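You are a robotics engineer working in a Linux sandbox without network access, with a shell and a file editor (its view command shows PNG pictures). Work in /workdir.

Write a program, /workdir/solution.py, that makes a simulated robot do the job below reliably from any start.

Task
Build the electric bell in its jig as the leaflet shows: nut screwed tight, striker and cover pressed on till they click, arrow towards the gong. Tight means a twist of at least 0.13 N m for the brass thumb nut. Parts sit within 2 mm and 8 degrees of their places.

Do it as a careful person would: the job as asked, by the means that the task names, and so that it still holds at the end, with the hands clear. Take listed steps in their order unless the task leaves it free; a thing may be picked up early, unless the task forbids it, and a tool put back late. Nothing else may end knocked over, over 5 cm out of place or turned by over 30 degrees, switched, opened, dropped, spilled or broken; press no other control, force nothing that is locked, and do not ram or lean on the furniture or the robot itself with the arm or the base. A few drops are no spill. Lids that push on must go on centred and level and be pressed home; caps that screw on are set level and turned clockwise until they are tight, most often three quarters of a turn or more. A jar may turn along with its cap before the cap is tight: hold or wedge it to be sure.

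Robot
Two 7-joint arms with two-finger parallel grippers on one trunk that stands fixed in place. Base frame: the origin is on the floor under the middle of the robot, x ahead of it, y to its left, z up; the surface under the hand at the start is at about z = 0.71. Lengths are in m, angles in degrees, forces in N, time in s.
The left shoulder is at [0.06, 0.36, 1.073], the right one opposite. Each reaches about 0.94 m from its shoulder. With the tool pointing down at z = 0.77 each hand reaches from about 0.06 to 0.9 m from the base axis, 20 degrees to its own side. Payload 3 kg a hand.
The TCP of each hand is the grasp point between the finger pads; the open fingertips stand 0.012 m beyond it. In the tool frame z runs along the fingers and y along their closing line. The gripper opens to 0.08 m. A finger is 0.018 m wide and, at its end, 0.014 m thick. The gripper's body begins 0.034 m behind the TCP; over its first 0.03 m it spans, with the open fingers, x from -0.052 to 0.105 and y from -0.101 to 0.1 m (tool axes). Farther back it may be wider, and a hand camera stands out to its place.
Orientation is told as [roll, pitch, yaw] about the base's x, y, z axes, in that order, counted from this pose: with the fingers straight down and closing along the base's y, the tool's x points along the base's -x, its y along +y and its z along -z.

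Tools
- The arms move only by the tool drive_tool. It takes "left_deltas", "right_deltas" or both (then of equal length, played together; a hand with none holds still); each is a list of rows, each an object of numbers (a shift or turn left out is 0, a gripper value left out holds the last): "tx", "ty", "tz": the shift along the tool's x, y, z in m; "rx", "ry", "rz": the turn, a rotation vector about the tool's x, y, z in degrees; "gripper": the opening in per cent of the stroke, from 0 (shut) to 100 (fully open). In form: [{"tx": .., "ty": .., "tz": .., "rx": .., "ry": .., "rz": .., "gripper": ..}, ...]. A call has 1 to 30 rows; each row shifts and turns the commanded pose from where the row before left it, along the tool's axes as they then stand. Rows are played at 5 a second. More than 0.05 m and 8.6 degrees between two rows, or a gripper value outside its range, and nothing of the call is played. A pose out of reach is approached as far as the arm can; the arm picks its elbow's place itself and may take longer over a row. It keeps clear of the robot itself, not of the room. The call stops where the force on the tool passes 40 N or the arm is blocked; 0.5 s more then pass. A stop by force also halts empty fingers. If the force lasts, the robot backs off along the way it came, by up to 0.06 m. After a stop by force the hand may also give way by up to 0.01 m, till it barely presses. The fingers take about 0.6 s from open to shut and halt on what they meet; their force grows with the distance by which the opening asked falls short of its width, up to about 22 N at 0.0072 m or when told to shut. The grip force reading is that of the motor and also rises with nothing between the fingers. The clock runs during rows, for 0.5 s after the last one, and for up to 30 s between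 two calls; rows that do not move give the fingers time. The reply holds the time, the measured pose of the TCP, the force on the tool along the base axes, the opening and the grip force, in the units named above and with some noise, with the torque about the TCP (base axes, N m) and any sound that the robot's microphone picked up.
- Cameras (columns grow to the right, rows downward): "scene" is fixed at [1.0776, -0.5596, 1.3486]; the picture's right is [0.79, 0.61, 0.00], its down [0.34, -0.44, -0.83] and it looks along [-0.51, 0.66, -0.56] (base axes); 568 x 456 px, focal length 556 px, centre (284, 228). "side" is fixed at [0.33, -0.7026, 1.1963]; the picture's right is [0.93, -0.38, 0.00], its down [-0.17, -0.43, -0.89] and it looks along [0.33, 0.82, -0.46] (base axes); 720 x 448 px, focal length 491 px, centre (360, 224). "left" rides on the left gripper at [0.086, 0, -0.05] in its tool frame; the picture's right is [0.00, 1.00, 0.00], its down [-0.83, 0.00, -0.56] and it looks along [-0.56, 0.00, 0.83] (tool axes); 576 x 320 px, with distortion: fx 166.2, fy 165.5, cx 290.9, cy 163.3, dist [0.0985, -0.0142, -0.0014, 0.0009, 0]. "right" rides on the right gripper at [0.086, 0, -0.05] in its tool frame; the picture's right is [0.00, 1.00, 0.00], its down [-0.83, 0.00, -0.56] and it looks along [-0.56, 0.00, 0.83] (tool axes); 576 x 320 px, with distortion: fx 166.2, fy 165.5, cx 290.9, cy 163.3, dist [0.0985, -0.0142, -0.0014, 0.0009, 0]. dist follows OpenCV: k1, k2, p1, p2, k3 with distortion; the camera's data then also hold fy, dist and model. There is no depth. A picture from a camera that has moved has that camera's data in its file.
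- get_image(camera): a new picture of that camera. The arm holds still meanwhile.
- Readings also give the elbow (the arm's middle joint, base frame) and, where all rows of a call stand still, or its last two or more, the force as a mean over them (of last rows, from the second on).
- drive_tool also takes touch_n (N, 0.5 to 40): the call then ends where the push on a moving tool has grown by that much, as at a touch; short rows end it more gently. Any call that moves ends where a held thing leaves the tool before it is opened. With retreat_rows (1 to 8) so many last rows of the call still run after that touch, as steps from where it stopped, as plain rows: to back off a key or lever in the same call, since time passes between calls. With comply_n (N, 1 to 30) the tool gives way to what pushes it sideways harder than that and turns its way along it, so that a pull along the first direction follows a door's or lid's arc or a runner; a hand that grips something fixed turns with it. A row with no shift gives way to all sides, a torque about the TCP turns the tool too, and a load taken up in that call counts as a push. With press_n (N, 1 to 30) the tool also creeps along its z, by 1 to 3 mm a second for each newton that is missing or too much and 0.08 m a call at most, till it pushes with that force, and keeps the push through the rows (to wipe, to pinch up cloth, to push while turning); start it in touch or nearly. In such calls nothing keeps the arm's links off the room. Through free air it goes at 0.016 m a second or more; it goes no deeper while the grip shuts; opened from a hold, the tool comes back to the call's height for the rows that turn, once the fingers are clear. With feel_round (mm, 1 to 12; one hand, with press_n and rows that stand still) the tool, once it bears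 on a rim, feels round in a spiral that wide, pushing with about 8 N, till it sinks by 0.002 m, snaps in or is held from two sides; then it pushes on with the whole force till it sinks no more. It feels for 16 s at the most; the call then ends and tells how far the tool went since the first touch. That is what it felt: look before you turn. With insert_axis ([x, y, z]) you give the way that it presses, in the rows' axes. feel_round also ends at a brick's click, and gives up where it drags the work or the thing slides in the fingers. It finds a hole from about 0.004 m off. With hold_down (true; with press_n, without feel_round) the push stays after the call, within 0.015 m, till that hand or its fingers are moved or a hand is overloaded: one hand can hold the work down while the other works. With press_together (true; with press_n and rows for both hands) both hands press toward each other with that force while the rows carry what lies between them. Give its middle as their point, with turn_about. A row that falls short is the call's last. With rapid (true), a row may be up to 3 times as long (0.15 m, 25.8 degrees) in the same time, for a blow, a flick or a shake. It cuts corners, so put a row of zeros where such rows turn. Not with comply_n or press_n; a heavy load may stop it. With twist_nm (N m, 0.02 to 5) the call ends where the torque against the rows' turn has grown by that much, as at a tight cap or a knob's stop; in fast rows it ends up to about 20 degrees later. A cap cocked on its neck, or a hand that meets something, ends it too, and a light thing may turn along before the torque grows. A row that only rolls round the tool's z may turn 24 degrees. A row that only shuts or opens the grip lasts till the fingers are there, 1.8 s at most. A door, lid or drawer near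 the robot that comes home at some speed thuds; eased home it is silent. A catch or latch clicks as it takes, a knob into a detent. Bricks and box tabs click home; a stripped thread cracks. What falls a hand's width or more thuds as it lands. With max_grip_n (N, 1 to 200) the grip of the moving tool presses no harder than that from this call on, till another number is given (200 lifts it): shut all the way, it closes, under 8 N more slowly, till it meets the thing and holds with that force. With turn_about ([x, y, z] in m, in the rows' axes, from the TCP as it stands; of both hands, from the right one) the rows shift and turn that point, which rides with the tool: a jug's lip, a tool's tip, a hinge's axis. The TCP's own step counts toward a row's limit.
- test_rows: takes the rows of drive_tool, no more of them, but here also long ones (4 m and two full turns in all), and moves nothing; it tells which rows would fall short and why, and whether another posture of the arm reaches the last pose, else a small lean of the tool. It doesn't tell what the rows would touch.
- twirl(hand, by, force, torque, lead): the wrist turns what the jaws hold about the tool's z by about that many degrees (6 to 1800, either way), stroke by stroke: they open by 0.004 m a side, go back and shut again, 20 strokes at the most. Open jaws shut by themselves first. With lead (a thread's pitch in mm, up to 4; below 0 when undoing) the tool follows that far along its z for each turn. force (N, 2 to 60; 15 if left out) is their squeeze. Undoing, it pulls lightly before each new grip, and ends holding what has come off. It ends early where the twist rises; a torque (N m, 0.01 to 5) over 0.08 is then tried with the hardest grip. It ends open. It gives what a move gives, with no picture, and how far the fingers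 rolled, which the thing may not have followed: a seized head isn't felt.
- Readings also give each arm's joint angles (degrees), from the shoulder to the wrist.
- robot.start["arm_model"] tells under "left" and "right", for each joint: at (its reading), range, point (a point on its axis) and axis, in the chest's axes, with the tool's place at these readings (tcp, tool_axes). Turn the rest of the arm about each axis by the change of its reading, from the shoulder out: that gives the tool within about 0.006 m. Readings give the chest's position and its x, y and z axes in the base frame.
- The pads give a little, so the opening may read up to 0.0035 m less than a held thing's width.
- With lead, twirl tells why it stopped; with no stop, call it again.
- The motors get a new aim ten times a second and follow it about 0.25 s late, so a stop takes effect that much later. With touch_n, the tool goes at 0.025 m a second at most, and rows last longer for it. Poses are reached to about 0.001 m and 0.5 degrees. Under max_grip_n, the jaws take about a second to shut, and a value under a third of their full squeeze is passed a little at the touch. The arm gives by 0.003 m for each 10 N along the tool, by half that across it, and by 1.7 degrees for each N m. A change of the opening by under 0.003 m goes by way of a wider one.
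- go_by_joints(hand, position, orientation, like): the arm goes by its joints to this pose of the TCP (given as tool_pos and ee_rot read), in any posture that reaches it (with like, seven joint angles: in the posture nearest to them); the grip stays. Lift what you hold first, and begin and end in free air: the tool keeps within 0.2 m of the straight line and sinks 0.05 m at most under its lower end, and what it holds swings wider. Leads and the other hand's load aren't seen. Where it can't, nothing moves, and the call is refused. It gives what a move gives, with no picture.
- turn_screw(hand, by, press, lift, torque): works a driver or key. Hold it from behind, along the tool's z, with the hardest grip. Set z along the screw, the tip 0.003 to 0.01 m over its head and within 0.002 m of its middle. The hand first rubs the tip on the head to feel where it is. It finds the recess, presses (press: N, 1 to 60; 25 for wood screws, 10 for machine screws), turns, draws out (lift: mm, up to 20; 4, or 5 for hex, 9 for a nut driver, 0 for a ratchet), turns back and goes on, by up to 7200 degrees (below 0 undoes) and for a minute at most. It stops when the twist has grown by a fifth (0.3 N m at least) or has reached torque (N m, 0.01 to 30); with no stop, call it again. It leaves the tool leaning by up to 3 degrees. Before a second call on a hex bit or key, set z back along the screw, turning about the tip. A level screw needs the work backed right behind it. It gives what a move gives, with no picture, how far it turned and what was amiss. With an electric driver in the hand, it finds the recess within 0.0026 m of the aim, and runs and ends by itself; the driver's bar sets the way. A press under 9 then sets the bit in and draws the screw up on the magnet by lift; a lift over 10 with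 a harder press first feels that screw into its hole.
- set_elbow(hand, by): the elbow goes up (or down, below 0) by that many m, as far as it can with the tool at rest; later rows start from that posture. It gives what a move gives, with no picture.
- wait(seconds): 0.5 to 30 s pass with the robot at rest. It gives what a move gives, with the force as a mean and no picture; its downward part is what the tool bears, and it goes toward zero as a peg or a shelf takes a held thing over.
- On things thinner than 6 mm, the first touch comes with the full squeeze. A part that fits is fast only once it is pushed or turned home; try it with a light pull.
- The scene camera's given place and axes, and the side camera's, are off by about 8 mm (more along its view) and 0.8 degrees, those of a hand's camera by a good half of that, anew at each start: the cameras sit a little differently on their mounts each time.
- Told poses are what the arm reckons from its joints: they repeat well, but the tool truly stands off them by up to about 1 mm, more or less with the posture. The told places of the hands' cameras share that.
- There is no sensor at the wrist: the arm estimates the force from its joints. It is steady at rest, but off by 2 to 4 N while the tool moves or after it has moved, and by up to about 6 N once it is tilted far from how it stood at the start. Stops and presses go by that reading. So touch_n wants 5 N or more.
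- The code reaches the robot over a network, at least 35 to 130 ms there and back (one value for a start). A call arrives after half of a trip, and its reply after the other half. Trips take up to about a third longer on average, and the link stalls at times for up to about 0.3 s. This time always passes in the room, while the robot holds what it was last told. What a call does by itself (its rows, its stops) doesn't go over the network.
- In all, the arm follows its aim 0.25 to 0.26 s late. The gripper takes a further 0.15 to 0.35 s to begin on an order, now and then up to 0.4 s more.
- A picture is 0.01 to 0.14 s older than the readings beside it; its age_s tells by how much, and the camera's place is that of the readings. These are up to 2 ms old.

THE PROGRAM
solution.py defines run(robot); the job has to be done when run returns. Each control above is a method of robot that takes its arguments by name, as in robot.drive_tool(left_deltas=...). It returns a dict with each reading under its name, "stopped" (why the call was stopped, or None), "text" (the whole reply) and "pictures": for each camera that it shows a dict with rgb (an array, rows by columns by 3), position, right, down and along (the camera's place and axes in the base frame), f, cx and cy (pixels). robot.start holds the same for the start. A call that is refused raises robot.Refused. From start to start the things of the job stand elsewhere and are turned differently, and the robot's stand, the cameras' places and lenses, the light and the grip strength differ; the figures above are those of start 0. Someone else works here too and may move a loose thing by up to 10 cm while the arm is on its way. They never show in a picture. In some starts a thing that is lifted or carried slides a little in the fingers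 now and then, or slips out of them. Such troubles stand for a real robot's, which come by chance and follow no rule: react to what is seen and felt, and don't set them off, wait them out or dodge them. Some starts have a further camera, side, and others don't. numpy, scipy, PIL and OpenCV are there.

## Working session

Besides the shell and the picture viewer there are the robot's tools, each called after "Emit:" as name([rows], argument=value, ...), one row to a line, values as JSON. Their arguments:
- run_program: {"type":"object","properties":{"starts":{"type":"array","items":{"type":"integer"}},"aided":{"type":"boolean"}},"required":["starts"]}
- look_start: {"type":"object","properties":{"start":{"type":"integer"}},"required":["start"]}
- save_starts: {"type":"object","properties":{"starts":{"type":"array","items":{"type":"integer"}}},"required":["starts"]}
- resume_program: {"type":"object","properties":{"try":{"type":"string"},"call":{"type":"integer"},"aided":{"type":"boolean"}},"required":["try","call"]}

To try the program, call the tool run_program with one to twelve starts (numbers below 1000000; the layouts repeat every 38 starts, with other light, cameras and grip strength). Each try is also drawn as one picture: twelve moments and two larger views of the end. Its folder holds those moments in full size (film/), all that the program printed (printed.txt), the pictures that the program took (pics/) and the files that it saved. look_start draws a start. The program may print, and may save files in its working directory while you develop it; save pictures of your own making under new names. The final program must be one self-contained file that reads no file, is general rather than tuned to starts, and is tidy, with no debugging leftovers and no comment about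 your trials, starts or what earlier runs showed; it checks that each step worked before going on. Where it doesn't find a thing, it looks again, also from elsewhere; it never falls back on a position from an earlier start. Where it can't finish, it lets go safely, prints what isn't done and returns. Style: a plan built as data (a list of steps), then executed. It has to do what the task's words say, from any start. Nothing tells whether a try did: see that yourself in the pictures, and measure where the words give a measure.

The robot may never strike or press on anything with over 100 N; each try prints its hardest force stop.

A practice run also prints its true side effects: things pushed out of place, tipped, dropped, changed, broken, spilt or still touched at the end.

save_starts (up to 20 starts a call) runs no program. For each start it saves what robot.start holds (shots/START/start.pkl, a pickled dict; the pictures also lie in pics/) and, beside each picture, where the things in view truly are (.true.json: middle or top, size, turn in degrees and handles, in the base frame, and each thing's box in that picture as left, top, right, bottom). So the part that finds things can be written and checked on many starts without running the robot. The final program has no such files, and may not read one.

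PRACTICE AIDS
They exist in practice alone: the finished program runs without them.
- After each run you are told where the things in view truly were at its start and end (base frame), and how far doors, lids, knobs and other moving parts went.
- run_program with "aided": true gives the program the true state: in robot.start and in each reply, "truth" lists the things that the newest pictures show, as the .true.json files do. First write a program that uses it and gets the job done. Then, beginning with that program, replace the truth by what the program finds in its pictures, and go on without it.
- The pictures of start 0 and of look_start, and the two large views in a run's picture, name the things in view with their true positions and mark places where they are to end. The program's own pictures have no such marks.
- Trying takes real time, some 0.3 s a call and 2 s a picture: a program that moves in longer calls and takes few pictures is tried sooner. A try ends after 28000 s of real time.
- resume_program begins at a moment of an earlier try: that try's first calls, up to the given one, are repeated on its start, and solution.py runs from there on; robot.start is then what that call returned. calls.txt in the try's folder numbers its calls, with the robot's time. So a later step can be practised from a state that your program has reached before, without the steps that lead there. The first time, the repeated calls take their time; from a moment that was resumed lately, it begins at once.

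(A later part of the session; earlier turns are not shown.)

```bash
cd /workdir; cat src/j_job.py
```

```text
# ---------------------------------------------------------------- the job

# seat: the part's place in the jig's frame. rise: how far over it the part is free of what it goes on.
# short: how far over it the fingers let go. enough: a part that has come down this far is well on.
# lean, facings, gap: how far the hand may lean there, how the wrist may be turned, and by how much the fingers open.
# top, spread: the height at which fingertips can press on the part, and their opening for that.
Step = namedtuple('Step', 'part seat rise short enough lean facings gap top spread finish')
PLAN = [Step('yoke', (YOKE_X, 0, 8), 6, 0, 3, 20, (180, 0), 17, 29, 20, 'set'),
        Step('coil', (YOKE_X, -15, 15.8), 21.2, 11.5, 14, 10, (180, 0), 7, 19, 10, 'set'),
        Step('coil', (YOKE_X, 15, 15.8), 21.2, 11.5, 14, 10, (180, 0), 7, 19, 10, 'set'),
        Step('spacer', (STUD_X, 0, 8), 29.5, 0, 5, 10, (180, 0, 90), 10, 18, 8, 'set'),
        Step('gong', (STUD_X, 0, 10.5), 12, 0, 4, 10, (180, 0), 8, 16.7, 9, 'set'),
        Step('nut', (STUD_X, 0, 27.5), 10, 0, 8, 0, (90, 180, 0), 8, 13.8, 0, 'screw'),
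        Step('striker', (PILLAR_X, 0, 38), 6.5, 0, 4, 20, (180, 0, 90, 270), 8, 11.6, 0, 'click'),
        Step('cover', (COVER_X, 0, 8), 42, 0, 6, 20, (180, 0, 90, 270), 8, 47, 0, 'click')]
ACTIONS, SETBACKS = 250, 15                            # at most so many in all, and so many in one step
PITCH, THREAD_TURNS, TIGHT = 1, 5.5, (0.18, 0.18, 0.18, 0.16, 0.16, 0.14, 0.14, 0.14)      # mm, turns, N m asked for in turn
Move = namedtuple('Move', 'action thing hand first second')


def fit_in_hand(kind, view, held, clue):
    """How a part truly sits between the pads, where it may have swivelled or slid, most likely downwards; and how well that fits."""
    x, z, turn = np.mgrid[-14:15:2, -8:15:2, -36:37:6].reshape(3, -1)
    poses, down = view.tool @ stack(np.c_[x, 0 * x, z], turn[:, None] * EY) @ held, -view.tool[2, :3] * (1, 0, 1)

    def scores(poses, count):
        moves = inv(view.tool) @ poses
        slides = carry(moves, kind.middle[None])[:, 0] - carry(held, kind.middle)
        odd = norm(slides - np.maximum(slides @ unit(down), 0)[:, None] * unit(down))
        swivels = np.degrees(np.abs(np.arctan2(*(moves @ inv(held))[:, 0, [2, 0]].T)))
        return kind.rate(poses, [clue], count)[0] - seen * (0.5 * np.tanh(0.2 * odd + 0.06 * swivels) + 0.15 * (norm(slides) > 1.5))

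    seen = kind.rate((view.tool @ held)[None], [clue])[1][0]
    starts = [view.tool @ held, *poses[distinct(kind, poses, scores(poses, 100), 2, 4)]]
    fits = np.array([refine(kind, at, [view], (2, 1.5, 1.5), (slack, 0.5, slack, 0.3, slack, 0.3), PILLAR, axes=view.tool[:3, :3])[0]
                     for at, slack in zip(starts, (0.3, 0.8, 0.8, 0.8, 0.8))])
    log('  in hand', (scores(fits, 200) / seen).round(2))  #dev
    best = fits[(scores(fits, 200) + 0.1 * seen * (np.arange(len(fits)) == 0)).argmax()]
    return inv(view.tool) @ best, kind.rate(best[None], [clue])[0][0] / max(seen, 1)


class Fitter(Bench):
    """Carries out the steps of the plan."""

    def __init__(self, robot):
        super().__init__(robot)
        self.mishaps = Setback, robot.Refused, ValueError      # the last: a fit or a search with nothing to go by
        self.chosen = {}                                       # the part that each step works with
        self.troubles = {step: [] for step in PLAN}            # what has gone wrong in it, and with which hand

    @property
    def todo(self):
        return [step for step in PLAN if step not in self.chosen or not self.chosen[step].built]

    def work(self):
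        """Work at the first step that isn't done, till none is left or one will not come right."""
        for _ in range(ACTIONS):
            if not self.todo or len(self.troubles[self.todo[0]]) > SETBACKS:
                break
            step = self.todo[0]
            if step not in self.chosen:
                spare = [thing for thing in self.things if thing.kind.name == step.part and thing not in self.chosen.values()]
                self.chosen[step] = max(spare, key=lambda thing: thing.at[2, 2] if thing.found else -2)
            try:
                self.advance(step, self.chosen[step])
            except self.mishaps as trouble:
                if str(trouble) not in dict(self.troubles[step]):
                    print('%s: %s' % (step.part, trouble))
                self.troubles[step].append((str(trouble), self.active))
                log('SETBACK', trouble)  #dev
                self.recover(step, self.chosen[step])

    def advance(self, step, thing):
        """Do the next thing that brings a step nearer to its end."""
        log('ADVANCE', step.part, 't%d' % self.active.reading['time'], 'found' * bool(thing.found), 'seated' * bool(thing.seated), None if thing.at is None else (thing.middle.round(1), round(angle(thing.at[:3, 2], EZ))))  #dev
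        lost = [other for other in self.loose if not other.found and (other is thing or not other.sought)]
        if self.active.thing:
            self.unload(self.active)
        elif thing.seated:
            self.secure(step, thing, self.active)
        elif lost:
            self.seek(lost[0])
        else:
            move = self.next_move(step, thing)
            subject = move.thing if move and thing.witness else thing
            hand = move.hand if move else min(self.nearest(thing), key=lambda hand: hand is thing.witness)
            log('  move', move and (move.action.__name__, move.thing.kind.name, move.hand.side))  #dev
            if subject.witness is not hand:
                self.study(subject, hand)
            else:
                self.use(hand)
                move.action(step, *move[1:])

    def recover(self, step, thing):
        """Take note if a part has left the fingers. Have things looked at anew: after several setbacks also the part
        that was set in before, and the whole bench."""
        hand, count, before = self.active, len(self.troubles[step]), PLAN[PLAN.index(step) - 1]
        if hand.thing:
            hand.grip(0)
            if not hand.holds:
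                hand.thing.put(raised(hand.tool @ hand.held, min(20 - hand.tool[2, 3], 0)), False)
                thing.seated = hand.thing is thing and norm((thing.middle - step.seat)[:2]) < 50
                hand.thing = None
                hand.grip(hand.width + 4)
        elif count % 5 == 0 and not thing.seated:
            thing.put(None, False)
        if count % 3 == 0 and before.finish == 'set' and not thing.seated:
            self.chosen[before].built = False
        for other in self.loose:
            other.witness = None

    def next_move(self, step, thing):
        """Build a part in if it can be taken well; else move it, or what is in the way, into the open; else push it there."""
        hands = [(hand, (hand is not self.active) + sum(0.5 for _, which in self.troubles[step] if which is hand)) for hand in self.hands]

        def direct(*without):
            return building_grip(step, thing.kind, thing.at, hands, self.clutter(thing, *without))

        def indirect(*without):
            clutter = self.clutter(thing, *without)
            return clearing_move(thing.kind, thing.at, hands, clutter, lambda at: building_grip(step, thing.kind, at, hands, clutter))

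        def pushing(*without):
            return pushing_move(thing.kind, thing.at, hands, self.clutter(thing, *without))

        def make_room(way):
            spots = [thing.middle, np.array(step.seat)]
            near = [t for t in self.loose if t.found and t is not thing and t.kind.name in PINCHES and norm(t.middle - spots).min() < 170]
            for other in sorted(near, key=lambda t: norm(t.middle - spots).min() - 2 * t.kind.radius):
                if way(other) and (found := clearing_move(other.kind, other.at, hands, self.clutter(other), avoid=spots)):
                    return Move(self.shift, other, *found[1:])
            return None

        if found := direct():
            return Move(self.build_in, thing, *found[1:])
        if thing.moves and thing.at[2, 2] > 0.9 and (move := make_room(direct)):
            return move
        if found := indirect():
            return Move(self.shift, thing, *found[1:])
        if move := make_room(direct) or make_room(indirect):
            return move
        if found := pushing():
            return Move(self.push, thing, *found[1:])
        return make_room(pushing)

    def close_in(self, thing, hand, tool, opening):
        """Bring the fingers to a pose beside a part, after a last look at it. Gives the pose, set right by that look."""
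        at = thing.at
        self.shunned.append(tool)
        hand.travel(backed(tool, APPROACH), self.clutter(), opening)
        view = hand.look()
        self.review([view])
        if thing.witness is not hand:
            raise Setback('the %s is not where it was' % thing.kind.name)
        thing.at = refine(thing.kind, at, thing.views + [view], (1.5, 1.5), (1, 1, 0.2, 0.2, 0.2, 3), BOARD + self.solids(thing))[0]
        log('  last look', thing.middle - carry(at, thing.kind.middle), rotvec(thing.at @ inv(at)))  #dev
        tool = thing.at @ inv(at) @ tool
        if self.clutter(thing).hand_room(np.array(between(hand.goal, tool, 10, 8)), opening, 0).min() < -3:
            raise Setback('something has come between the hand and the %s' % thing.kind.name)
        if hand.ease(tool, 3) > 3:
            hand.back_off(APPROACH)
            raise Setback('the fingers met something on their way to the %s' % thing.kind.name)
        return tool

    def pick(self, thing, hand, grip):
        """Take a part up."""
        log('  grip cost %.1f pinch %d turn %d lean %d aside %d gap %d width %.1f' % tuple(grip[k] for k in ('cost', 'pinch', 'turn', 'lean', 'aside', 'gap', 'width')), 'z', (thing.at @ grip['pose'])[:3, 2])  #dev
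        opening = min(grip['width'] + grip['gap'], 80)
        tool = self.close_in(thing, hand, thing.at @ grip['pose'], opening)
        hand.grip(0)
        if not max(grip['width'] - 6.5, 2) < hand.opening < grip['width'] + 3:
            hand.grip(opening)
            hand.back_off(APPROACH)
            raise Setback('the grip on the %s did not close as it should' % thing.kind.name)
        hand.thing, hand.width, hand.held = thing, hand.opening, pose((inv(hand.tool) @ tool)[:3, 3] * (1, 0, 1)) @ inv(grip['pose'])
        thing.put(thing.at, False)
        hand.rise(APPROACH, self.clutter())

    def regard(self, hand):
        """Look at what the hand holds, and past it. Gives the view, and whether the part still sits well between the pads."""
        view, kind, before = hand.look(), hand.thing.kind, hand.held
        hand.check_hold()
        hand.held, fit = fit_in_hand(kind, view, before, self.clues([view])[0])
        view.hand += [s.moved(hand.held) for s in kind.solids]
        self.review([view])
        return view, fit > -0.1 and abs(carry(hand.held - before, kind.middle)[0]) < 6

    def let_go(self, hand, at, gap):
        """Take the push off a part, so that the hand doesn't sink, then open the fingers and back off."""
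        hand.drive([hand.tool])
        hand.grip(hand.opening + gap)
        hand.thing.put(at)
        hand.thing = None
        hand.back_off(APPROACH)

    def set_down(self, hand, place):
        """Put what the hand holds down gently."""
        log('  set down at', carry(place, hand.thing.kind.middle), 'tilt', angle(place[:3, 2], EZ))  #dev
        hand.travel(raised(place, 20) @ inv(hand.held), self.clutter())
        self.regard(hand)
        tool = raised(place, -hand.thing.kind.clearance(place[None], GROUND)[0]) @ inv(hand.held)
        if self.clutter().hand_room(tool[None], hand.opening, 1, hand.load)[0] < -4:
            raise Setback('there is no room to set the %s down' % hand.thing.kind.name)
        hand.ease(raised(tool, -1.5), 1.5, 6)
        hand.thing.moves += 1
        self.let_go(hand, hand.tool @ hand.held, 10)

    def unload(self, hand):
        """Set a part down in the open as it hangs, else where it came from."""
        kind, clutter = hand.thing.kind, self.clutter()
        stand, spots = grounded(kind, (hand.tool @ hand.held)[None])[0], free_spots(kind, hand.tool[:3, 3], clutter)
        ways = placings(hand, stand, inv(hand.held), min(hand.opening + 10, 80), spots, clutter)
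        self.set_down(hand, ways[0][1] if ways else hand.thing.at)

    def shift(self, step, thing, hand, grip, place):
        self.pick(thing, hand, grip)
        self.set_down(hand, place)

    def push(self, step, thing, hand, first, last):
        way = (last - first)[:3, 3]
        left = hand.ease(shifted(self.close_in(thing, hand, first, 0), way), 4, 9)
        thing.put(shifted(thing.at, way - left * unit(way)))
        hand.back_off(APPROACH)

    def build_in(self, step, thing, hand, grip, seat):
        self.pick(thing, hand, grip)
        hand.clicks = 0
        seat = self.insert(step, hand, seat)
        thing.seated, thing.presses, thing.felt = True, 0, np.inf
        if step.finish == 'screw':
            hand.thing = None
            thing.put(seat)
            self.screw(thing, hand, seat)
        else:
            self.let_go(hand, seat, step.gap)
            if step.finish == 'click':
                self.press(step, thing, hand)

    def insert(self, step, hand, seat):
        """Lower a held part on to its seat, feeling for it if need be. Gives the seat as it was seen."""
        for _ in range(3):
            hand.travel(raised(seat, step.rise + 10) @ inv(hand.held), self.clutter())
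            view, firm = self.regard(hand)
            seen = self.jig_shift([view]) @ seat
            goal = seen @ inv(hand.held)
            log('  seat seen off by', (seen - seat)[:3, 3], 'lean', angle(goal[:3, 2], -EZ))  #dev
            room = self.clutter().hand_room(raised(goal, step.enough)[None], hand.opening, 0)[0]
            if angle(goal[:3, 2], -EZ) > step.lean + 15 or room < -1 or not firm and len(self.troubles[step]) < 5:
                raise Setback('the %s has slid too far in the fingers' % step.part)
            hand.move(raised(goal, step.rise + 5), 4)
            hand.ease(raised(goal, step.short or -1.5), 1.2, 8)
            log('  inserted, left', (hand.tool - goal)[:3, 3])  #dev
            if (hand.tool - goal)[2, 3] > step.enough and hand.holds:
                hand.press(12, feel_round=3)
                log('  felt, left', (hand.tool - goal)[:3, 3])  #dev
            hand.check_hold()
            if (hand.tool - goal)[2, 3] <= step.enough:
                return seen
            hand.move(raised(hand.goal, 12), 4)
        raise Setback('the %s does not go on' % step.part)

    def reach_over(self, step, hand, point, opening):
        """Bring the hand, upright, over a point."""
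        clutter = self.clutter()
        tools = np.array([pose(point) @ spin(facing) @ DOWN for facing in step.facings])
        costs = strain(hand, tools, clutter) + angle(tools[:, :3, 0], hand.tool[:3, 0]) / 90
        hand.travel(raised(tools[costs.argmin()], 20), clutter, opening)
        return tools[costs.argmin()]

    def press(self, step, thing, hand):
        """Press a part home with the fingertips; one that clicks, harder if it hasn't yet."""
        tool = self.reach_over(step, hand, carry(thing.at, (0, 0, step.top + TIP)), step.spread)
        hand.ease(raised(tool, step.seat[2] - thing.at[2, 3] - 2), 1.5, 6)
        for force in (20, 30) if step.finish == 'click' else (10,):
            hand.press(force)
            log('  pressed', force, (hand.tool - tool)[:3, 3], 'clicks', hand.clicks)  #dev
            if hand.clicks:
                break
        thing.fast, thing.presses = hand.clicks > 0, thing.presses + 1
        thing.felt = abs(hand.tool[2, 3] - TIP - step.top - step.seat[2])
        hand.back_off(APPROACH)

    def screw(self, thing, hand, seat):
        """Run the nut that is between the fingers down its thread, stroke by stroke, and twist it tight."""
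        thing.presses += 1
        axis, level, turned = seat[:3, 3] * (1, 1, 0), seat[2, 3] + 15.5, 0

        def upright(lift=0):
            along = hand.goal[:3, 0]
            return pose(axis + (level + lift) * EZ, (0, 0, np.degrees(np.arctan2(-along[1], -along[0])))) @ DOWN

        def roll(degrees):
            count = int(abs(degrees) // 23) + 1
            hand.drive([hand.goal @ spin(degrees * k / count) for k in range(1, count + 1)])

        while turned < 360 * THREAD_TURNS:
            hand.grip(0)
            if hand.opening < 15:
                hand.grip(28)
                raise Setback('the nut is not between the fingers')
            stroke = np.clip(min(hand.roll_room()[0] - 20, 360 * THREAD_TURNS + 1 - turned), 8, 250)
            start, turns = raised(hand.goal, -1.2 if turned < 360 else -0.5), np.linspace(0, stroke, int(stroke // 8.4) + 2)[1:]
            hand.drive([nudged(start, np.array([0, 0, -PITCH * turn / 360, 0, 0, -turn]), axis) for turn in turns])
            turned += stroke
            hand.grip(28)
            hand.drive(between(hand.goal, upright(max(4.5 - PITCH * turned / 360, 0)), 4, 4))
            roll(30 - hand.roll_room()[1] if turned < 360 * THREAD_TURNS else (hand.roll_room()[0] - hand.roll_room()[1]) / 2)
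        proofs = 0
        for torque in TIGHT:
            hand.note(self.robot.twirl(hand=hand.side, by=240, force=60, torque=torque, lead=PITCH))
            proofs = proofs + 1 if 'torque asked for' in hand.reading['text'] else 0
            hand.drive(between(hand.goal, upright(), 4, 4))
            if proofs == 2:
                break
        thing.fast = proofs > 0
        hand.back_off(APPROACH)

    def seat_fit(self, step, thing, hand):
        """A part's pose at its seat, as seen from two sides, or None if it isn't there."""
        kind, seat = thing.kind, pose(step.seat)
        thing.put(seat)
        views = self.inspect(thing, hand)
        if not views:
            raise Setback('the seat of the %s cannot be looked at' % step.part)
        clues = self.clues(views, thing)
        turns = [pose(kind.middle, turn) @ pose(-kind.middle)
                 for turn in ((0, 0, 0), (0, 0, 90), (0, 0, 180), (180, 0, 0), (127.3, 127.3, 0))]
        fits = []
        for turn in turns[:5 if step.part in ('coil', 'nut') else 3 if step.part == 'cover' else 1]:
            poses = np.array([raised(seat, up) @ turn for up in range(-1, 14)])
            start = poses[kind.rate(poses, clues)[0].argmax()]
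            fits.append(refine(kind, start, views, (2, 1.5, 1.5), (1, 1, 1, 2, 2, 4), PILLAR + self.solids(thing))[0])
        total, seen = kind.rate(np.array(fits), clues)
        best = (total - 0.15 * seen[0] * (np.arange(len(fits)) > 0)).argmax()
        at = inv(self.jig_shift(views)) @ fits[best]
        log('  seat fit', (total / seen).round(2), (at - seat)[:3, 3], rotvec(at), 'raw', (fits[best] - seat)[:3, 3])  #dev
        del clues
        self.review(views)
        return at if total[best] > (-0.15 if thing.fast else 0.03) * seen[best] else None

    def secure(self, step, thing, hand):
        """See how a part sits in its seat, and make it fast or press it down if it needs that."""
        seat, at = pose(step.seat), self.seat_fit(step, thing, hand)
        if at is None:
            thing.seated = thing.found = False
            raise Setback('the %s is not in its seat' % step.part)
        thing.at = min(at @ thing.kind.twins, key=lambda at: norm(rotvec(at)))
        off = (thing.at - seat)[:3, 3]
        askew = angle(thing.at[:3, 2], EZ) if thing.kind.turned else norm(rotvec(thing.at))
        home = min(off[2], thing.felt) < 1.5 + thing.presses and norm(off[:2]) < 2.5 and askew < 8
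        if home and (thing.fast or step.finish == 'set' or step.finish == 'click' and thing.presses > 1):
            thing.at, thing.built = seat, True
        elif thing.fast and thing.presses > 2:
            raise Setback('the %s is fast but does not sit right' % step.part)
        elif askew > 20 or thing.presses > (2 if step.finish == 'click' else 0) and step.finish != 'screw':
            thing.seated = False
        elif step.finish == 'screw':
            hand.ease(self.reach_over(step, hand, thing.at[:3, 3] + (0, 0, 15), 30), 2)
            self.screw(thing, hand, raised(thing.at, -off[2]))
        else:
            self.press(step, thing, hand)

    def finish(self):
        """Put down whatever is still held, and take the hand away."""
        for action in (self.unload, self.lower, self.park):
            try:
                if self.active and (self.active.thing or action == self.park):
                    action(self.active)
            except self.mishaps as trouble:
                print(trouble)

    def lower(self, hand):
        hand.ease(raised(hand.goal, BENCH_Z - hand.goal[2, 3]), 4)
        self.let_go(hand, hand.tool @ hand.held, 10)


def run(robot):
    fitter = Fitter(robot)
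    for vary in (0, 0.5, 0.5):
        try:
            fitter.start(vary)
        except fitter.mishaps as trouble:
            print(trouble)
            continue
        fitter.work()
        break
    fitter.finish()
    print('Not done: ' + ', '.join(step.part for step in fitter.todo) if fitter.todo else 'The bell is built.')
```

```bash
cd /workdir; cat src/h_grip.py
```

```text
# ---------------------------------------------------------------- ways to take hold of a part

ALL_ROUND = range(0, 360, 15)
BOTH_WAYS = 0, 180


def endways(z):
    return pose((0, 0, z), np.c_[EY, EZ, EX])


# Faces that the pads can pinch: a frame in the part, turns of the closing line from that frame's y, half the faces'
# width, their lower and upper end, and whether the part can be built in when held there.
PINCHES = {'yoke': [(pose(), BOTH_WAYS, 3.5, 11, 28, True), (pose(), BOTH_WAYS, 5.8, 0, 7.8, False),
                    (pose(), (90, 270), 22, 0, 7.8, False), (endways(3.9), BOTH_WAYS, 9, -5.8, 5.8, False)],
           'coil': [(pose(), ALL_ROUND, 2, 0, 19, True), (endways(9.5), BOTH_WAYS, 8, -8, 8, False)],
           'spacer': [(pose(), ALL_ROUND, 0, 0, 18, True), (endways(9), BOTH_WAYS, 6, -6, 6, False)],
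           'gong': [(pose(), ALL_ROUND, 0, 0, 9, True)],
           'nut': [(pose(), ALL_ROUND, 0, 0, 11.3, True), (endways(6.9), BOTH_WAYS, 5, -5, 5, False)],
           'striker': [(pose(), BOTH_WAYS, 5.9, 0, 11.6, True), (pose(), (90, 270), 15, 4.2, 11.6, True),
                       (pose((25, 0, 0)), BOTH_WAYS, 9, 2, 3.4, False)],
           'cover': [(pose(), (0, 90, 180, 270), 12, 0, 47, True)]}
GRIP = np.dtype([('pose', float, (4, 4)), ('stand', float, (4, 4)), ('width', float), ('gap', float), ('cost', float),
                 ('turn', int), ('lean', int), ('aside', float), ('pinch', int), ('final', bool)])


def seen_from(poses, points, axis):
    """One coordinate of some points in each of many frames."""
    return np.float32(poses[:, :3, axis]) @ np.float32(points.T) - np.float32((poses[:, :3, axis] * poses[:, :3, 3]).sum(1))[:, None]


@lru_cache
def pad_places(half, low, high):
    """Tool poses, for a closing line along y, whose pads cover enough of a face; with leans, side shifts and costs."""
    face = np.array([(x, 0, z) for x in np.linspace(-half, half, 1 + int(half)) for z in np.arange(low + 0.5, high, 1 + (high > 40))])
    wide = 6 if half < 14 else 15
    leans, asides, depths = np.mgrid[-180:180:5, -wide:wide + 1:3, -8:(high - low) / 2 + 10:1.0].reshape(3, -1)
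    poses = stack(np.tile((0, 0, (low + high) / 2), (len(leans), 1)), leans[:, None] * EY) @ DOWN
    poses = poses @ stack(-np.c_[asides, 0 * asides, depths], np.zeros((len(leans), 3)))
    x, z = (seen_from(poses, face, k) for k in (0, 2))
    under = (np.abs(x) < 8.7) & (z > -6) & (z < TIP)
    cover = np.hypot(*((np.where(under, k, -99).max(1) - np.where(under, k, 99).min(1)).clip(0) for k in (x, z)))
    sunk = np.where(under, TIP - z, 0).max(1)
    costs = 0.35 * np.maximum(12 - cover, 0) + 0.35 * np.maximum(9 - sunk, 0) + 0.12 * np.abs(asides) + 0.03 * np.abs(depths - 3)
    good = (cover > 3.5) & (sunk > 3.5)
    return poses[good], leans[good], asides[good], costs[good]


def grips_on(kind, at, clutter):
    """The grips on a lying part that leave the fingertips and the corners of the hand room."""
    found = []
    for number, (frame, turns, half, low, high, final) in enumerate(PINCHES[kind.name]):
        poses, leans, asides, costs = pad_places(half, low, high)
        band = carry(inv(frame), kind.outside)
        band = band[(band[:, 2] > low - 0.1) & (band[:, 2] < high + 0.1)]
        for turn in turns:
            across = carry(spin(-turn), band)
            width = 2 * across[np.abs(across[:, 0]) < 9, 1].max()
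            grips = np.zeros(len(poses), GRIP)
            grips['pose'], grips['lean'], grips['aside'] = frame @ spin(turn) @ poses, leans, asides
            grips['width'], grips['turn'], grips['pinch'], grips['final'], grips['cost'] = width, turn, number, final, costs
            rise = at[2, :3] @ grips['pose'][:, :3, :3]
            grips = grips[(rise[:, 2] < -0.45) & (np.abs(rise[:, 1]) < 0.7)]
            side, out, ahead = (seen_from(grips['pose'], kind.feet, k) for k in range(3))
            grips = grips[~((abs(side) < 10.5) & (ahead < TIP + 1) & (abs(out) > width / 2 + 1.5) | (ahead < -30)).any(1)]
            grips = grips[clutter.room(carry(at @ grips['pose'], PALM_CORNERS), 7) > 1.3]
            extra = np.full(len(grips), np.inf)
            for gap, margin, fine in ((5, 1, 2.5), (8, 2, 0.8), (14, 3, 0)):
                room = np.min([clutter.finger_room(at @ grips['pose'], min(width + g, 80), margin, TIP_POINTS) for g in (0, gap)], 0)
                cost = np.where(room > 0.8, fine + 0.4 * np.maximum(2.5 - room, 0), np.inf)
                grips['gap'][cost < extra] = min(gap, 80 - width)
                extra = np.minimum(cost, extra)
            grips['cost'] += extra
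            found.append(grips[np.isfinite(extra)])
    grips = np.concatenate(found)
    for tool in clutter.shunned:
        changes = inv(tool) @ at @ grips['pose']
        grips['cost'] += 2.5 * ((norm(changes[:, :3, 3]) < 15) & (changes[:, 1, 1] > 0.9) & (changes[:, 2, 2] > 0.98))
    return grips


def shortlist(at, grips, clutter, count=60):
    """The cheapest grip from each direction, if the whole hand has room for it; so many at most."""
    grips = grips[np.argsort(grips['cost'])[:np.isfinite(grips['cost']).sum()]]
    grips = grips[np.sort(np.unique(grips[['turn', 'lean', 'pinch']], return_index=True)[1])]
    kept = grips[:0]
    for first in range(0, len(grips), count):
        some = grips[first:first + count]
        rooms = [clutter.hand_room(backed(at @ some['pose'], back), some['width'] + some['gap'], 1) for back in (0, 15, 30, APPROACH)]
        kept = np.concatenate([kept, some[np.min(rooms, 0) > 0.3]])
        if len(kept) >= count:
            break
    return kept


APPROACH = 45                                          # the hand comes at a part from this far back


def strain(hand, tools, clutter):
    """A cost for tool poses that grows near the arm's limits and is infinite beyond them."""
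    room = hand.postures(tools, clutter)[1]
    return np.where(room > 4, np.maximum(25 - room, 0) / 10, np.inf)


def reach_cost(hand, tools, clutter):
    return np.maximum(strain(hand, tools, clutter), strain(hand, backed(tools, APPROACH), clutter))


def building_grip(step, kind, at, hands, clutter):
    """The best (cost, hand, grip, seat) for taking a part and building it in at one go, or None."""
    grips = grips_on(kind, at, clutter)
    grips = grips[(np.abs(grips['lean']) <= step.lean) & grips['final'] & ((grips['aside'] == 0) | (step.lean > 0))]
    best = None
    for facing in step.facings:
        seats = pose(step.seat) @ stack(np.zeros((len(grips), 3)), (facing - grips['turn'])[:, None] * EZ)
        fits = kind.turned | ((facing - grips['turn']) % (360 // len(kind.twins)) == 0)
        some = grips[fits]
        tools = raised(seats[fits], step.short) @ some['pose']
        room = np.min([clutter.finger_room(tools, np.minimum(some['width'] + g, 80), 2, TIP_POINTS) for g in (0, step.gap - 1)], 0)
        some['cost'] += np.where(room > 1, 0.08 * np.abs(some['lean']) + 0.1 * np.abs(some['aside']), np.inf)
        some = shortlist(at, some, clutter)
        if not len(some):
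            continue
        seats = pose(step.seat) @ stack(np.zeros((len(some), 3)), (facing - some['turn'])[:, None] * EZ)
        tools = raised(seats, step.short) @ some['pose']
        free = clutter.hand_room(tools, np.minimum(some['width'] + step.gap - 1, 80), 1) > 0.3
        for hand, extra in hands:
            costs = np.where(free, some['cost'], np.inf) + extra + 0.4 * step.facings.index(facing)
            costs += reach_cost(hand, at @ some['pose'], clutter) + reach_cost(hand, tools, clutter)
            k = costs.argmin()
            if costs[k] < (best[0] if best else np.inf):
                best = costs[k], hand, some[k], seats[k]
    return best


# ---------------------------------------------------------------- putting a part down where it can be taken better

RIGHTS_ITSELF = {'yoke': 17, 'coil': 26, 'spacer': 22, 'nut': 28, 'gong': 25, 'striker': 12, 'cover': 20}   # from such a tilt


def grounded(kind, turns):
    """Poses with the given turns that stand a part on the floor z = 0, its middle over the origin."""
    stands = turns.copy()
    stands[:, :3, 3] = -turns[:, :3, :3] @ kind.middle
    stands[:, 2, 3] = -(np.float32(turns[:, 2, :3]) @ np.float32(kind.feet.T)).min(1)
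    return stands


def standing(kind, grips, up, slack):
    """Poses that stand a part with some direction up, but for a tilt that spares the hand; and whether the hand has room."""
    along = (swing(up, EZ) @ grips['pose'])[:, :3, 2]
    tilts = unit(np.cross(along, -EZ)) * np.minimum(slack, angle(along, -EZ))[:, None]
    stands = grounded(kind, stack(0 * tilts, tilts) @ swing(up, EZ))
    rise = (stands @ grips['pose'])[:, 2]
    rise[:, 1] = -np.abs(rise[:, 1])
    fingers = (rise[:, :3] @ FINGER_CORNERS.T).min(1) + rise[:, 1] * (grips['width'] / 2 + 4) + rise[:, 3]
    return stands, (fingers > 1.5) & ((rise[:, :3] @ PALM_CORNERS.T).min(1) + rise[:, 3] > 5)


def free_spots(kind, near, clutter, avoid=()):
    """Level spots with room all round for a part, and far from some places; each with a cost."""
    spots = np.mgrid[-220:320:10., -70:220:10., :1].reshape(3, -1).T
    spots[:, 2] = height(clutter.heights, spots).round()
    room = np.zeros(len(spots))
    for level in (0, BENCH_Z):
        flat = (np.abs(clutter.heights - level) < 0.5).astype(np.uint8)
        room = np.maximum(room, height(cv2.distanceTransform(flat, cv2.DIST_L2, 5), spots))
    costs = np.maximum(kind.radius + 35 - room, 0) / 8 + norm(spots - near) / 400 + norm(spots) / 400 - spots[:, 2] / 30
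    costs += sum(np.maximum(170 - norm(spots - place), 0) / 15 for place in avoid)
    costs[room < kind.radius + 4] = np.inf
    found = []
    while len(found) < 6 and np.isfinite(costs.min()):
        found.append((costs.min(), spots[costs.argmin()]))
        costs[norm(spots - found[-1][1]) < 45] = np.inf
    return found


def placings(hand, stand, grip, opening, spots, clutter):
    """The (cost, pose) of each way to set a held part down at one of some spots; a lying part best has its top to the robot."""
    if not spots:
        return []
    costs = np.repeat([cost for cost, _ in spots], 12)
    places = np.array([pose(spot) @ spin(turn) @ stand for _, spot in spots for turn in range(0, 360, 30)])
    free = np.min([clutter.hand_room(backed(places @ grip, back), opening, 3) for back in (0, 20, APPROACH)], 0) > 0.5
    costs = np.where(free, costs + (1 + places[:, 1, 2]) / 2 + reach_cost(hand, places @ grip, clutter), np.inf)
    return [(costs[k], places[k]) for k in np.argsort(costs) if np.isfinite(costs[k])]


def setting_moves(kind, at, ups, tilt, hands, spots, clutter):
    """The (cost, hand, grip, place) of ways to set a part down with one of some directions up, best first."""
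    grips, moves = grips_on(kind, at, clutter), []
    fines = np.full(len(grips), np.inf)
    for up in ups:
        for share in (1, 0.7, 0.4, 0):
            stands, fits = standing(kind, grips, up, share * tilt)
            fits &= 2.5 * share ** 2 < fines
            grips['stand'][fits], fines[fits] = stands[fits], 2.5 * share ** 2
    grips['cost'] += fines + 0.01 * angle((at @ grips['pose'])[:, :3, 2], -EZ)
    grips = shortlist(at, grips, clutter)
    for hand, extra in hands if len(grips) else ():
        costs = grips['cost'] + extra + reach_cost(hand, at @ grips['pose'], clutter)
        for k in np.argsort(costs)[:min(5, np.isfinite(costs).sum())]:
            ways = placings(hand, grips[k]['stand'], grips[k]['pose'], min(grips[k]['width'] + 10, 80), spots, clutter)
            moves += [(costs[k] + cost, hand, grips[k], place) for cost, place in ways]
    return sorted(moves, key=itemgetter(0))


def clearing_move(kind, at, hands, clutter, suits=lambda rest: True, avoid=()):
    """The best (cost, hand, grip, place) for moving a part into the open, or None.

    If it can be, the part is stood upright in a pose that suits. Else it goes, on its side if it is upside down,
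    to where it can be stood up."""
    middle = carry(at, kind.middle)
    spots = free_spots(kind, middle, clutter, avoid)
    rests = [up @ twin[:3, :3].T for up in kind.rests[:, 2, :3] for twin in kind.twins]
    ups = [carry(spin(turn), up) for up in rests for turn in (range(0, 360, 15) if kind.turned else [0])]

    def lying_up(p):
        return max(ups, key=lambda up: up @ p[2, :3])

    def standing_moves(start):
        return setting_moves(kind, start, rests[:len(kind.twins)], RIGHTS_ITSELF[kind.name], hands, spots, clutter)

    moves, test, tried = standing_moves(at), suits, []
    if not moves:
        test, others = standing_moves, [spot for spot in spots if norm(spot[1] - middle) > 35]
        if at[2, 2] < -0.5:
            moves = setting_moves(kind, at, [up for up in ups if abs(up[2]) < 0.5], 12, hands, others, clutter)
        moves = moves or setting_moves(kind, at, [lying_up(at)], 8, hands, others, clutter)
    for move in moves:
        spot, turn = carry(move[3], kind.middle), swing(move[3][:3, :3] @ lying_up(move[3]), EZ) @ move[3]
        rest = shifted(grounded(kind, turn[None])[0], (*spot[:2], height(clutter.heights, spot)))
        if len(tried) < 15 and all(max(apart(rest, other)) > 40 for other in tried):
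            if test(max(rest @ kind.twins, key=lambda at: round(at[2, 2], 3))):
                return move
            tried.append(rest)
    return moves[0] if moves else None


def pushing_move(kind, at, hands, clutter):
    """The best (cost, hand, first pose, last pose) for pushing a part into the open with shut fingers, or None."""
    feet, middle = carry(at, kind.feet), carry(at, kind.middle)
    floor = feet[:, 2].min()
    turns = np.array([spin(heading) @ pose(turn=(side, lean, 0)) @ DOWN
                      for heading in range(0, 360, 15) for lean in (-45, -30, -15, 0, 15, 28) for side in (-20, 0, 20)])
    tips = carry(turns, np.vstack([TIP_POINTS, TIP_POINTS * (1, -1, 1)]))
    tall = cv2.distanceTransform((clutter.heights < 60).astype(np.uint8), cv2.DIST_L2, 5)
    steep = cv2.distanceTransform((clutter.heights < floor + 4).astype(np.uint8), cv2.DIST_L2, 5)
    moves = []
    for heading in range(0, 360, 15):
        way, across = spin(heading)[:3, :2].T
        for length in (25, 45, 70):
            end = middle + length * way
            swept = np.vstack([feet + k * way for k in range(3, length + 1, 6)])
            if (height(clutter.heights, swept) > swept[:, 2] + 2).mean() > 0.002 or end[1] < -80:
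                break
            gain = sum(min(height(far, end), most) - min(height(far, middle), most) for far, most in ((tall, 150), (steep, 50)))
            for aside in (-8, 0, 8):
                ahead = feet[np.abs((feet - middle) @ across - aside) < 20]
                tools = turns.copy()
                tools[:, :3, 3] = (((ahead @ way).min() - 3 - (tips @ way).max(1))[:, None] * way
                                   + (middle @ across + aside - TIP * (turns[:, :3, 2] @ across))[:, None] * across
                                   + (floor + 2.5 - tips[..., 2].min(1))[:, None] * EZ)
                tools = tools[(clutter.room(carry(tools, PALM_CORNERS), 7) > 1.3) & (clutter.finger_room(tools, 0, 2, TIP_POINTS) > 1)]
                costs = angle(tools[:, :3, 2], -EZ) / 40 + np.abs(tools[:, 2, 1]) * 2 + 2 * np.maximum(-tools[:, :3, 2] @ way, 0)
                costs += abs(aside) / 8 - gain / 15
                moves += [(cost, tool, (length + 3) * way) for cost, tool in zip(costs, tools) if gain > 10]
    moves.sort(key=itemgetter(0))
    for first in range(0, len(moves), 200):
        costs, tools, ways = (np.array(part) for part in zip(*moves[first:first + 200]))
        backs = backed(tools, APPROACH)
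        for share in (0, 0.3, 0.6, 1):
            for some in (tools, (tools + backs) / 2, backs):
                ok = np.flatnonzero(np.isfinite(costs))
                costs[ok[clutter.hand_room(stack(share * ways[ok], 0 * ways[ok]) @ some[ok], 0, 1) < 0.3]] = np.inf
        ok = np.isfinite(costs)
        if ok.any():
            tools, ends = tools[ok], stack(ways[ok], 0 * ways[ok]) @ tools[ok]
            totals = [costs[ok] + extra + reach_cost(hand, tools, clutter) + reach_cost(hand, ends, clutter) for hand, extra in hands]
            which, k = np.unravel_index(np.argmin(totals), np.shape(totals))
            if np.isfinite(totals[which][k]):
                return totals[which][k], hands[which][0], tools[k], ends[k]
    return None
```

```bash
cd /workdir; cat src/f_hand.py src/e_map.py
```

```text
# ---------------------------------------------------------------- one hand

ROW = 'tx', 'ty', 'tz', 'rx', 'ry', 'rz'
FOREARM = (310, 0), (230, 0), (160, 40), (80, 68), (0, 78), (0, 0)       # balls that fill it: how far back and aside
CRUISE = 85                                            # the tool's least height on longer ways
READY = pose((600, 0, 1100)) @ DOWN                    # high over the bench, in the robot's frame
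OTHER_ARM = 305                                        # the wrist keeps this far from the other shoulder, seen from above
GIVE = 0.3                                             # how far the arm gives for each newton
FELL_SHORT = 'the hand fell short of its aim'


class Setback(Exception):
    """Something did not go as planned; the step starts over."""


def partway(a, b, shares):
    step = np.r_[b[:3, 3] - a[:3, 3], rotvec(b @ inv(a))]
    return [nudged(a, step * share, a[:3, 3]) for share in shares]


def between(a, b, millimetres, degrees):
    """Poses on the straight way from a to b, b included."""
    distance, turn = apart(a, b)
    count = max(1, int(np.ceil(max(distance / millimetres, turn / degrees))))
    return partway(a, b, np.arange(1, count + 1) / count)


def line(corners, millimetres, degrees):
    return [p for a, b in zip(corners, corners[1:]) if max(apart(a, b)) > 0.01 for p in between(a, b, millimetres, degrees)]


def backed(tool, distance):
    return tool @ pose((0, 0, -distance))


def raised(p, distance):
    return shifted(p, (0, 0, distance))


class Hand:
    """One arm with its gripper and camera. Poses are in the jig's frame, as this arm reckons it."""

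    def __init__(self, robot, side):
        self.robot, self.side = robot, side
        self.chain = Chain(robot.start, side)
        self.reading = robot.start
        self.aim = tool_pose(robot.start, side)
        self.mount = inv(self.aim) @ camera_pose(robot.start['pictures'][side])
        self.jig = np.eye(4)
        self.thing = self.held = None                     # what it carries, and that thing's pose in the tool's frame
        self.width = 0                                    # the opening with which it took hold
        self.clicks = 0

    @property
    def tool(self):
        return inv(self.jig) @ tool_pose(self.reading, self.side)

    @property
    def goal(self):
        return inv(self.jig) @ self.aim

    @property
    def opening(self):
        return 1000 * self.reading[self.side + '_gripper_width']

    @property
    def joints(self):
        return np.array(self.reading[self.side + '_joint angles'])

    @property
    def holds(self):
        return self.opening > self.width / 2

    @property
    def load(self):
        return None if self.thing is None else carry(self.held, self.thing.kind.feet)

    def note(self, reading):
        """Take in the reply to a move."""
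        self.reading, self.aim = reading, tool_pose(reading, self.side)
        self.clicks += any(line.startswith('heard') and ('snap' in line or 'click' in line) for line in reading['text'].splitlines())

    def drive(self, poses, opening=None, **options):
        """Play one row for each pose. Gives the reason for a stop, if there was one."""
        for first in range(0, len(poses), 30):
            aims = [self.aim] + [self.jig @ target for target in poses[first:first + 30]]
            steps = [inv(a) @ b for a, b in zip(aims, aims[1:])]
            rows = [dict(zip(ROW, np.r_[step[:3, 3] / 1000, rotvec(step)].round(7).tolist())) for step in steps]
            if opening is not None:
                rows[0]['gripper'] = float(np.clip(opening / 0.8, 0, 100))
            self.note(self.robot.drive_tool(**{self.side + '_deltas': rows}, **options))
            if self.reading['stopped'] or 'press_n' in options:
                return self.reading['stopped']
            if max(apart(self.aim, aims[-1])) > 6:
                return FELL_SHORT
            self.aim, = partway(aims[-1], self.aim, [0.35])               # the arm's steady error is learnt bit by bit
        return None

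    def move(self, target, pace=40, **options):
        """Go straight to a pose, by so many millimetres a row."""
        stop = self.drive(between(self.goal, target, pace, 8), **options)
        if stop:
            raise Setback(stop)

    def ease(self, target, pace, force=7):
        """Go gently towards a pose, most slowly at the end, till something is in the way. Gives the distance that is left."""
        way = unit((target - self.goal)[:3, 3])
        for push in (force, force + 2):
            near = shifted(target, -np.clip((target - self.goal)[:3, 3] @ way - 1, 0.1, 4) * way)
            stop = self.drive(between(self.goal, near, pace, 4) + between(near, target, 1.1, 4), touch_n=push)
            left = (target - self.tool)[:3, 3] @ way
            if not stop or left < 1.5:
                break
        return left

    def press(self, force, **options):
        """Push straight down with some force, then take the push off again."""
        down = -self.tool[2, :3]
        self.drive([self.goal] * 6, press_n=force, insert_axis=down.round(4).tolist(), **options)
        tool, push = self.tool, max(self.reading[self.side + '_wrist_force'][2], 0)
        self.aim = raised(self.aim, -GIVE * push)
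        self.drive([tool])

    def grip(self, opening):
        self.drive([self.goal], opening)

    def check_hold(self):
        if not self.holds:
            raise Setback('the %s has left the fingers' % self.thing.kind.name)

    def back_off(self, distance):
        self.drive(between(self.goal, backed(self.goal, distance), 8, 8))

    def swing_to(self, place):
        """Go by the joints to a high pose in the robot's frame, and into the posture that the plans reckon with."""
        like = self.chain.solve(place[None])[0][0]
        turn = Rotation.from_matrix((place @ DOWN)[:3, :3]).as_euler('xyz', degrees=True)
        try:
            self.note(self.robot.go_by_joints(hand=self.side, position=(place[:3, 3] / 1000).tolist(),
                                              orientation=turn.tolist(), like=like.tolist()))
        except self.robot.Refused:
            log('  swing refused')  #dev
            self.move(inv(self.jig) @ place, 45)

    def roll_room(self):
        """How far the wrist can still roll about the tool's z, forwards and backwards."""
        rooms = self.chain.high[6] - self.joints[6], self.joints[6] - self.chain.low[6]
        return rooms if self.chain.sense > 0 else rooms[::-1]

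    def look(self):
        self.reading = self.robot.wait(seconds=0.5)
        picture = self.robot.get_image(camera=self.side)['pictures'][self.side]
        view = View(picture, tool_pose(self.reading, self.side), self.opening)
        view.put(self.tool, self.mount)
        return view

    def arm_room(self, joints, clutter):
        """How far the forearm and the wrist keep from everything, in each posture."""
        _, points, axes = self.chain.forward(joints)
        axes = axes * self.chain.sense
        balls = [points[:, 4] - back * axes[:, 4] + aside * axes[:, 5] for back, aside in FOREARM]
        balls += [points[:, 6] - back * axes[:, 6] for back in (90, 130)]
        return clutter.ball_room(carry(inv(self.jig), np.stack(balls, 1)), 52)

    def postures(self, tools, clutter, seeds=None):
        """Postures for tool poses, and their room to the joint limits, to things and to the other arm; below 0 where the arm can't be."""
        joints, room = self.chain.solve(self.jig @ tools, seeds)
        points = self.chain.forward(joints)[1]
        across = norm((points[:, 4] - points[:, 0] * (1, -1, 1))[:, :2]) - OTHER_ARM
        return joints, np.min([room, across, self.arm_room(joints, clutter) - 6], 0)

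    def cramped(self, target, clutter):
        """Whether the forearm would come close to something at a near pose, with the elbow as it now stands."""
        return self.arm_room(self.chain.solve(self.jig @ target[None], self.joints[None], rounds=5)[0], clutter)[0] < 18

    def straighten(self, target, clutter):
        """Bring an elbow that has wandered aside back up, before going down to a pose."""
        like = self.chain.solve(self.aim[None])[0][0]
        if np.abs(like - self.joints).max() > (5 if self.cramped(target, clutter) else 30):
            sweep = inv(self.jig) @ self.chain.forward(np.linspace(self.joints, like, 12))[0]
            log('  straighten', self.joints.round(), like.round(), 'sweep', norm(sweep[:, :3, 3] - sweep[0, :3, 3]).max().round(), (sweep[:, 2, 3] - sweep[0, 2, 3]).min().round())  #dev
            if clutter.hand_room(sweep, self.opening, 8, self.load).min() > 6:
                self.swing_to(self.aim)

    def above(self, low, level, clutter, opening):
        """A pose at some level with a clear straight way from a lower one, or None; it slants away from the leaflet if need be."""
        for aside in (0, 30, 80, 160):
            high = shifted(low, (aside, 0, level - low[2, 3]))
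            rooms = clutter.hand_room(np.array([low, *between(low, high, 10, 4)]), opening, 2, self.load)
            if rooms.min() > min(rooms[0] - 1, 0):
                return high
        return None

    def rise(self, distance, clutter):
        """Go up a little, or else backwards."""
        high = self.above(self.goal, self.goal[2, 3] + distance, clutter, self.opening)
        self.move(backed(self.goal, distance) if high is None else high, 8)

    def withdraw(self, clutter):
        """Go a little way towards the high pose over the bench, or else up."""
        target = shifted(self.goal, 40 * unit((inv(self.jig) @ READY - self.goal)[:3, 3]))
        if clutter.hand_room(np.array(between(self.goal, target, 5, 8)), self.opening, 4, self.load).min() > 2:
            self.move(target, 10)
        elif self.goal[2, 3] < 2 * CRUISE:
            self.rise(30, clutter)

    def route(self, target, clutter, opening):
        """A clear way to a pose, as the part up and across and the part down; straight if that is free. Or None."""
        start = self.goal
        low = min(start[2, 3], target[2, 3])
        if clutter.hand_room(target[None], opening, 1, self.load)[0] < 0:
            return None
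        for lift in (None, 0, 30, 70, 130, 200, 300):
            ends = [start, target]
            if lift is None and (norm((start - target)[:2, 3]) > 70 and low < CRUISE or self.cramped(target, clutter)):
                continue
            if lift is not None:
                ends = [self.above(end, max(end[2, 3], min(max(low, CRUISE) + lift, 400)), clutter, opening) for end in ends]
                if any(end is None for end in ends):
                    continue
            joints, room = self.postures(np.array(ends), clutter)
            joints[0] = self.chain.solve(self.jig @ ends[0][None], wrist=self.joints[6])[0][0]
            count = int(max(apart(*ends)[0] / 30, np.abs(joints[1] - joints[0]).max() / 6)) + 1
            share = np.linspace(0, 1, count + 1)[1:, None]
            seeds = joints[0] + (joints[1] - joints[0]) * share
            across = inv(self.jig) @ self.chain.forward(seeds)[0]
            across[:, :3, 3] = ends[0][:3, 3] + (ends[1] - ends[0])[:3, 3] * share
            across[-1] = ends[1]
            joints, rooms = self.postures(across, clutter, seeds)
            if min(room[1], rooms.min()) < 0 or self.arm_room(joints, clutter).min() < (18 if lift is None and count < 5 else 45):
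                continue
            if clutter.hand_room(np.array(line([ends[0], *across], 10, 4) or ends), opening, 8, self.load).min() > 6:
                return line([start, ends[0], *across], 45, 8.4) or [ends[1]], line([ends[1], target], 45, 8.4)
        return None

    def travel(self, target, clutter, opening=None):
        """Go to a pose by a clear way, first undoing an upper arm that has twisted far round."""
        if abs(self.joints[2]) > 80:
            log('  twisted', self.joints)  #dev
            self.follow(inv(self.jig) @ READY, clutter)
            self.swing_to(READY)
        self.follow(target, clutter, opening)

    def follow(self, target, clutter, opening=None):
        """Go to a pose by a clear way, and feel for obstacles on its last, low part."""
        legs = self.route(target, clutter, self.opening if opening is None else opening)
        if legs is None:
            log('  no way from', self.goal[:3].round(2).tolist(), 'to', target[:3].round(2).tolist(), self.joints)  #dev
            self.withdraw(clutter)
            raise Setback('no clear way for the %s hand' % self.side)
        stop = None
        for way in legs:
            high = max([k + 1 for k, p in enumerate(way) if p[2, 3] > CRUISE - 1], default=0)
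            stop = stop or self.drive(way[:high], opening) or self.drive(way[high:], opening, touch_n=12)
            if not stop and way is legs[0] and self.goal[2, 3] > CRUISE - 1:
                self.straighten(target, clutter)
        if not stop and max(apart(self.tool, target)) > 2.5:
            stop = self.drive(between(self.goal, target, 20, 8), touch_n=12)
        if stop == FELL_SHORT:
            self.withdraw(clutter)
        if stop:
            raise Setback(stop)

    def facing(self, spot, heading, lean, distance):
        """The tool pose that has the camera look at a spot, heading that way and leaning that far from straight down."""
        camera = spin(heading - 90) @ pose(turn=(180 + lean, 0, 0)) @ spin(180)
        return backed(pose(spot) @ camera, distance) @ inv(self.mount)
# ---------------------------------------------------------------- what stands where, for keeping clear

MAP_LOW, MAP_SIZE = np.array([-750, -450]), np.array([1500, 1150])


def stamp(heights, solids):
    """Raise a height map (one cell a millimetre) to the tops of some solids."""
    for solid in solids:
        low = np.clip(np.floor(solid.corners[:, :2].min(0) - MAP_LOW), 0, MAP_SIZE - 1).astype(int)
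        high = np.clip(np.ceil(solid.corners[:, :2].max(0) - MAP_LOW), 0, MAP_SIZE - 1).astype(int) + 1
        x, y = np.ogrid[low[0]:high[0], low[1]:high[1]]
        top, bottom = np.inf, -np.inf
        for a, b, c, d in solid.planes:
            level = -(a * (x + MAP_LOW[0]) + b * (y + MAP_LOW[1]) + d) / (c if abs(c) > 1e-6 else 1e-6)
            top, bottom = (np.minimum(top, level), bottom) if c > -1e-6 else (top, np.maximum(bottom, level))
        patch = heights[low[0]:high[0], low[1]:high[1]]
        patch[:] = np.where(top >= bottom, np.maximum(patch, top), patch)
    return heights


def height(heights, points):
    cells = np.clip(np.rint(points[..., :2] - MAP_LOW).astype(int), 0, MAP_SIZE - 1)
    return heights[cells[..., 0], cells[..., 1]]


def outer_points(solids, spacing):
    shape = Shape(solids, spacing)
    return np.vstack([shape.corners, shape.points, skin(solids, spacing)[0]])


GROUND = stamp(np.full(MAP_SIZE, BENCH_Z, np.float32), BOARD + FITTINGS + BASE)
ROOM = stamp(GROUND.copy(), FURNITURE)
PALM_POINTS = outer_points(PALM, 14)
FINGER_POINTS = np.vstack([outer_points(FINGER[:1], 3.5), outer_points(FINGER[1:], 6)])
PALM_CORNERS, FINGER_CORNERS = (np.vstack([s.corners for s in solids]) for solids in (PALM, FINGER))
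TIP_POINTS = np.array([(x, y, TIP) for x in np.linspace(-9, 9, 5) for y in np.linspace(0, 14.5, 4)])


class Clutter:
    """The room with some loose things in it, and the tool poses at which a grip has gone wrong."""

    def __init__(self, solids, overhangs, shunned):
        self.heights, self.overhangs, self.shunned = stamp(ROOM.copy(), solids), overhangs, shunned
        self.grown = {}

    def room(self, points, margin):
        """The least height of some points over whatever lies within a margin of them."""
        if margin not in self.grown:
            form = cv2.MORPH_ELLIPSE if margin < 12 else cv2.MORPH_RECT
            self.grown[margin] = cv2.dilate(self.heights, cv2.getStructuringElement(form, (2 * margin + 1,) * 2)).astype(np.float16)
        room = points[..., 2] - height(self.grown[margin], points)
        for solid in self.overhangs:
            near = points[..., 0] < solid.corners[:, 0].max() + margin + 12
            room[near] = np.minimum(room[near], 10 * (solid.gap(points[near]) - margin))
        return room.min(-1)

    def ball_room(self, centres, radius):
        """How far each row of balls keeps from everything."""
        under = centres[:, :, None] + radius * unit([(0, 0, -1), (1, 0, -1), (0, 1, -1), (-1, 0, -1), (0, -1, -1)])
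        sides = [solid.distance(centres).min(1) - radius for solid in FURNITURE + self.overhangs]
        return np.min([self.room(under.reshape(len(centres), -1, 3), 8), *sides], 0)

    def finger_room(self, tools, opening, margin, points=FINGER_POINTS):
        side = tools[:, None, :3, 1] * np.reshape(opening, (-1, 1, 1)) / 2
        return np.minimum(*(self.room(carry(tools, points * (1, sign, 1)) + sign * side, margin) for sign in (1, -1)))

    def hand_room(self, tools, opening, margin, load=None):
        """The least height of the hand, and of the points it carries, over things near it, for each tool pose."""
        room = np.minimum(self.finger_room(tools, opening, margin), self.room(carry(tools, PALM_POINTS), margin + 6) - 1)
        return room if load is None else np.minimum(room, self.room(carry(tools, load), margin))
```

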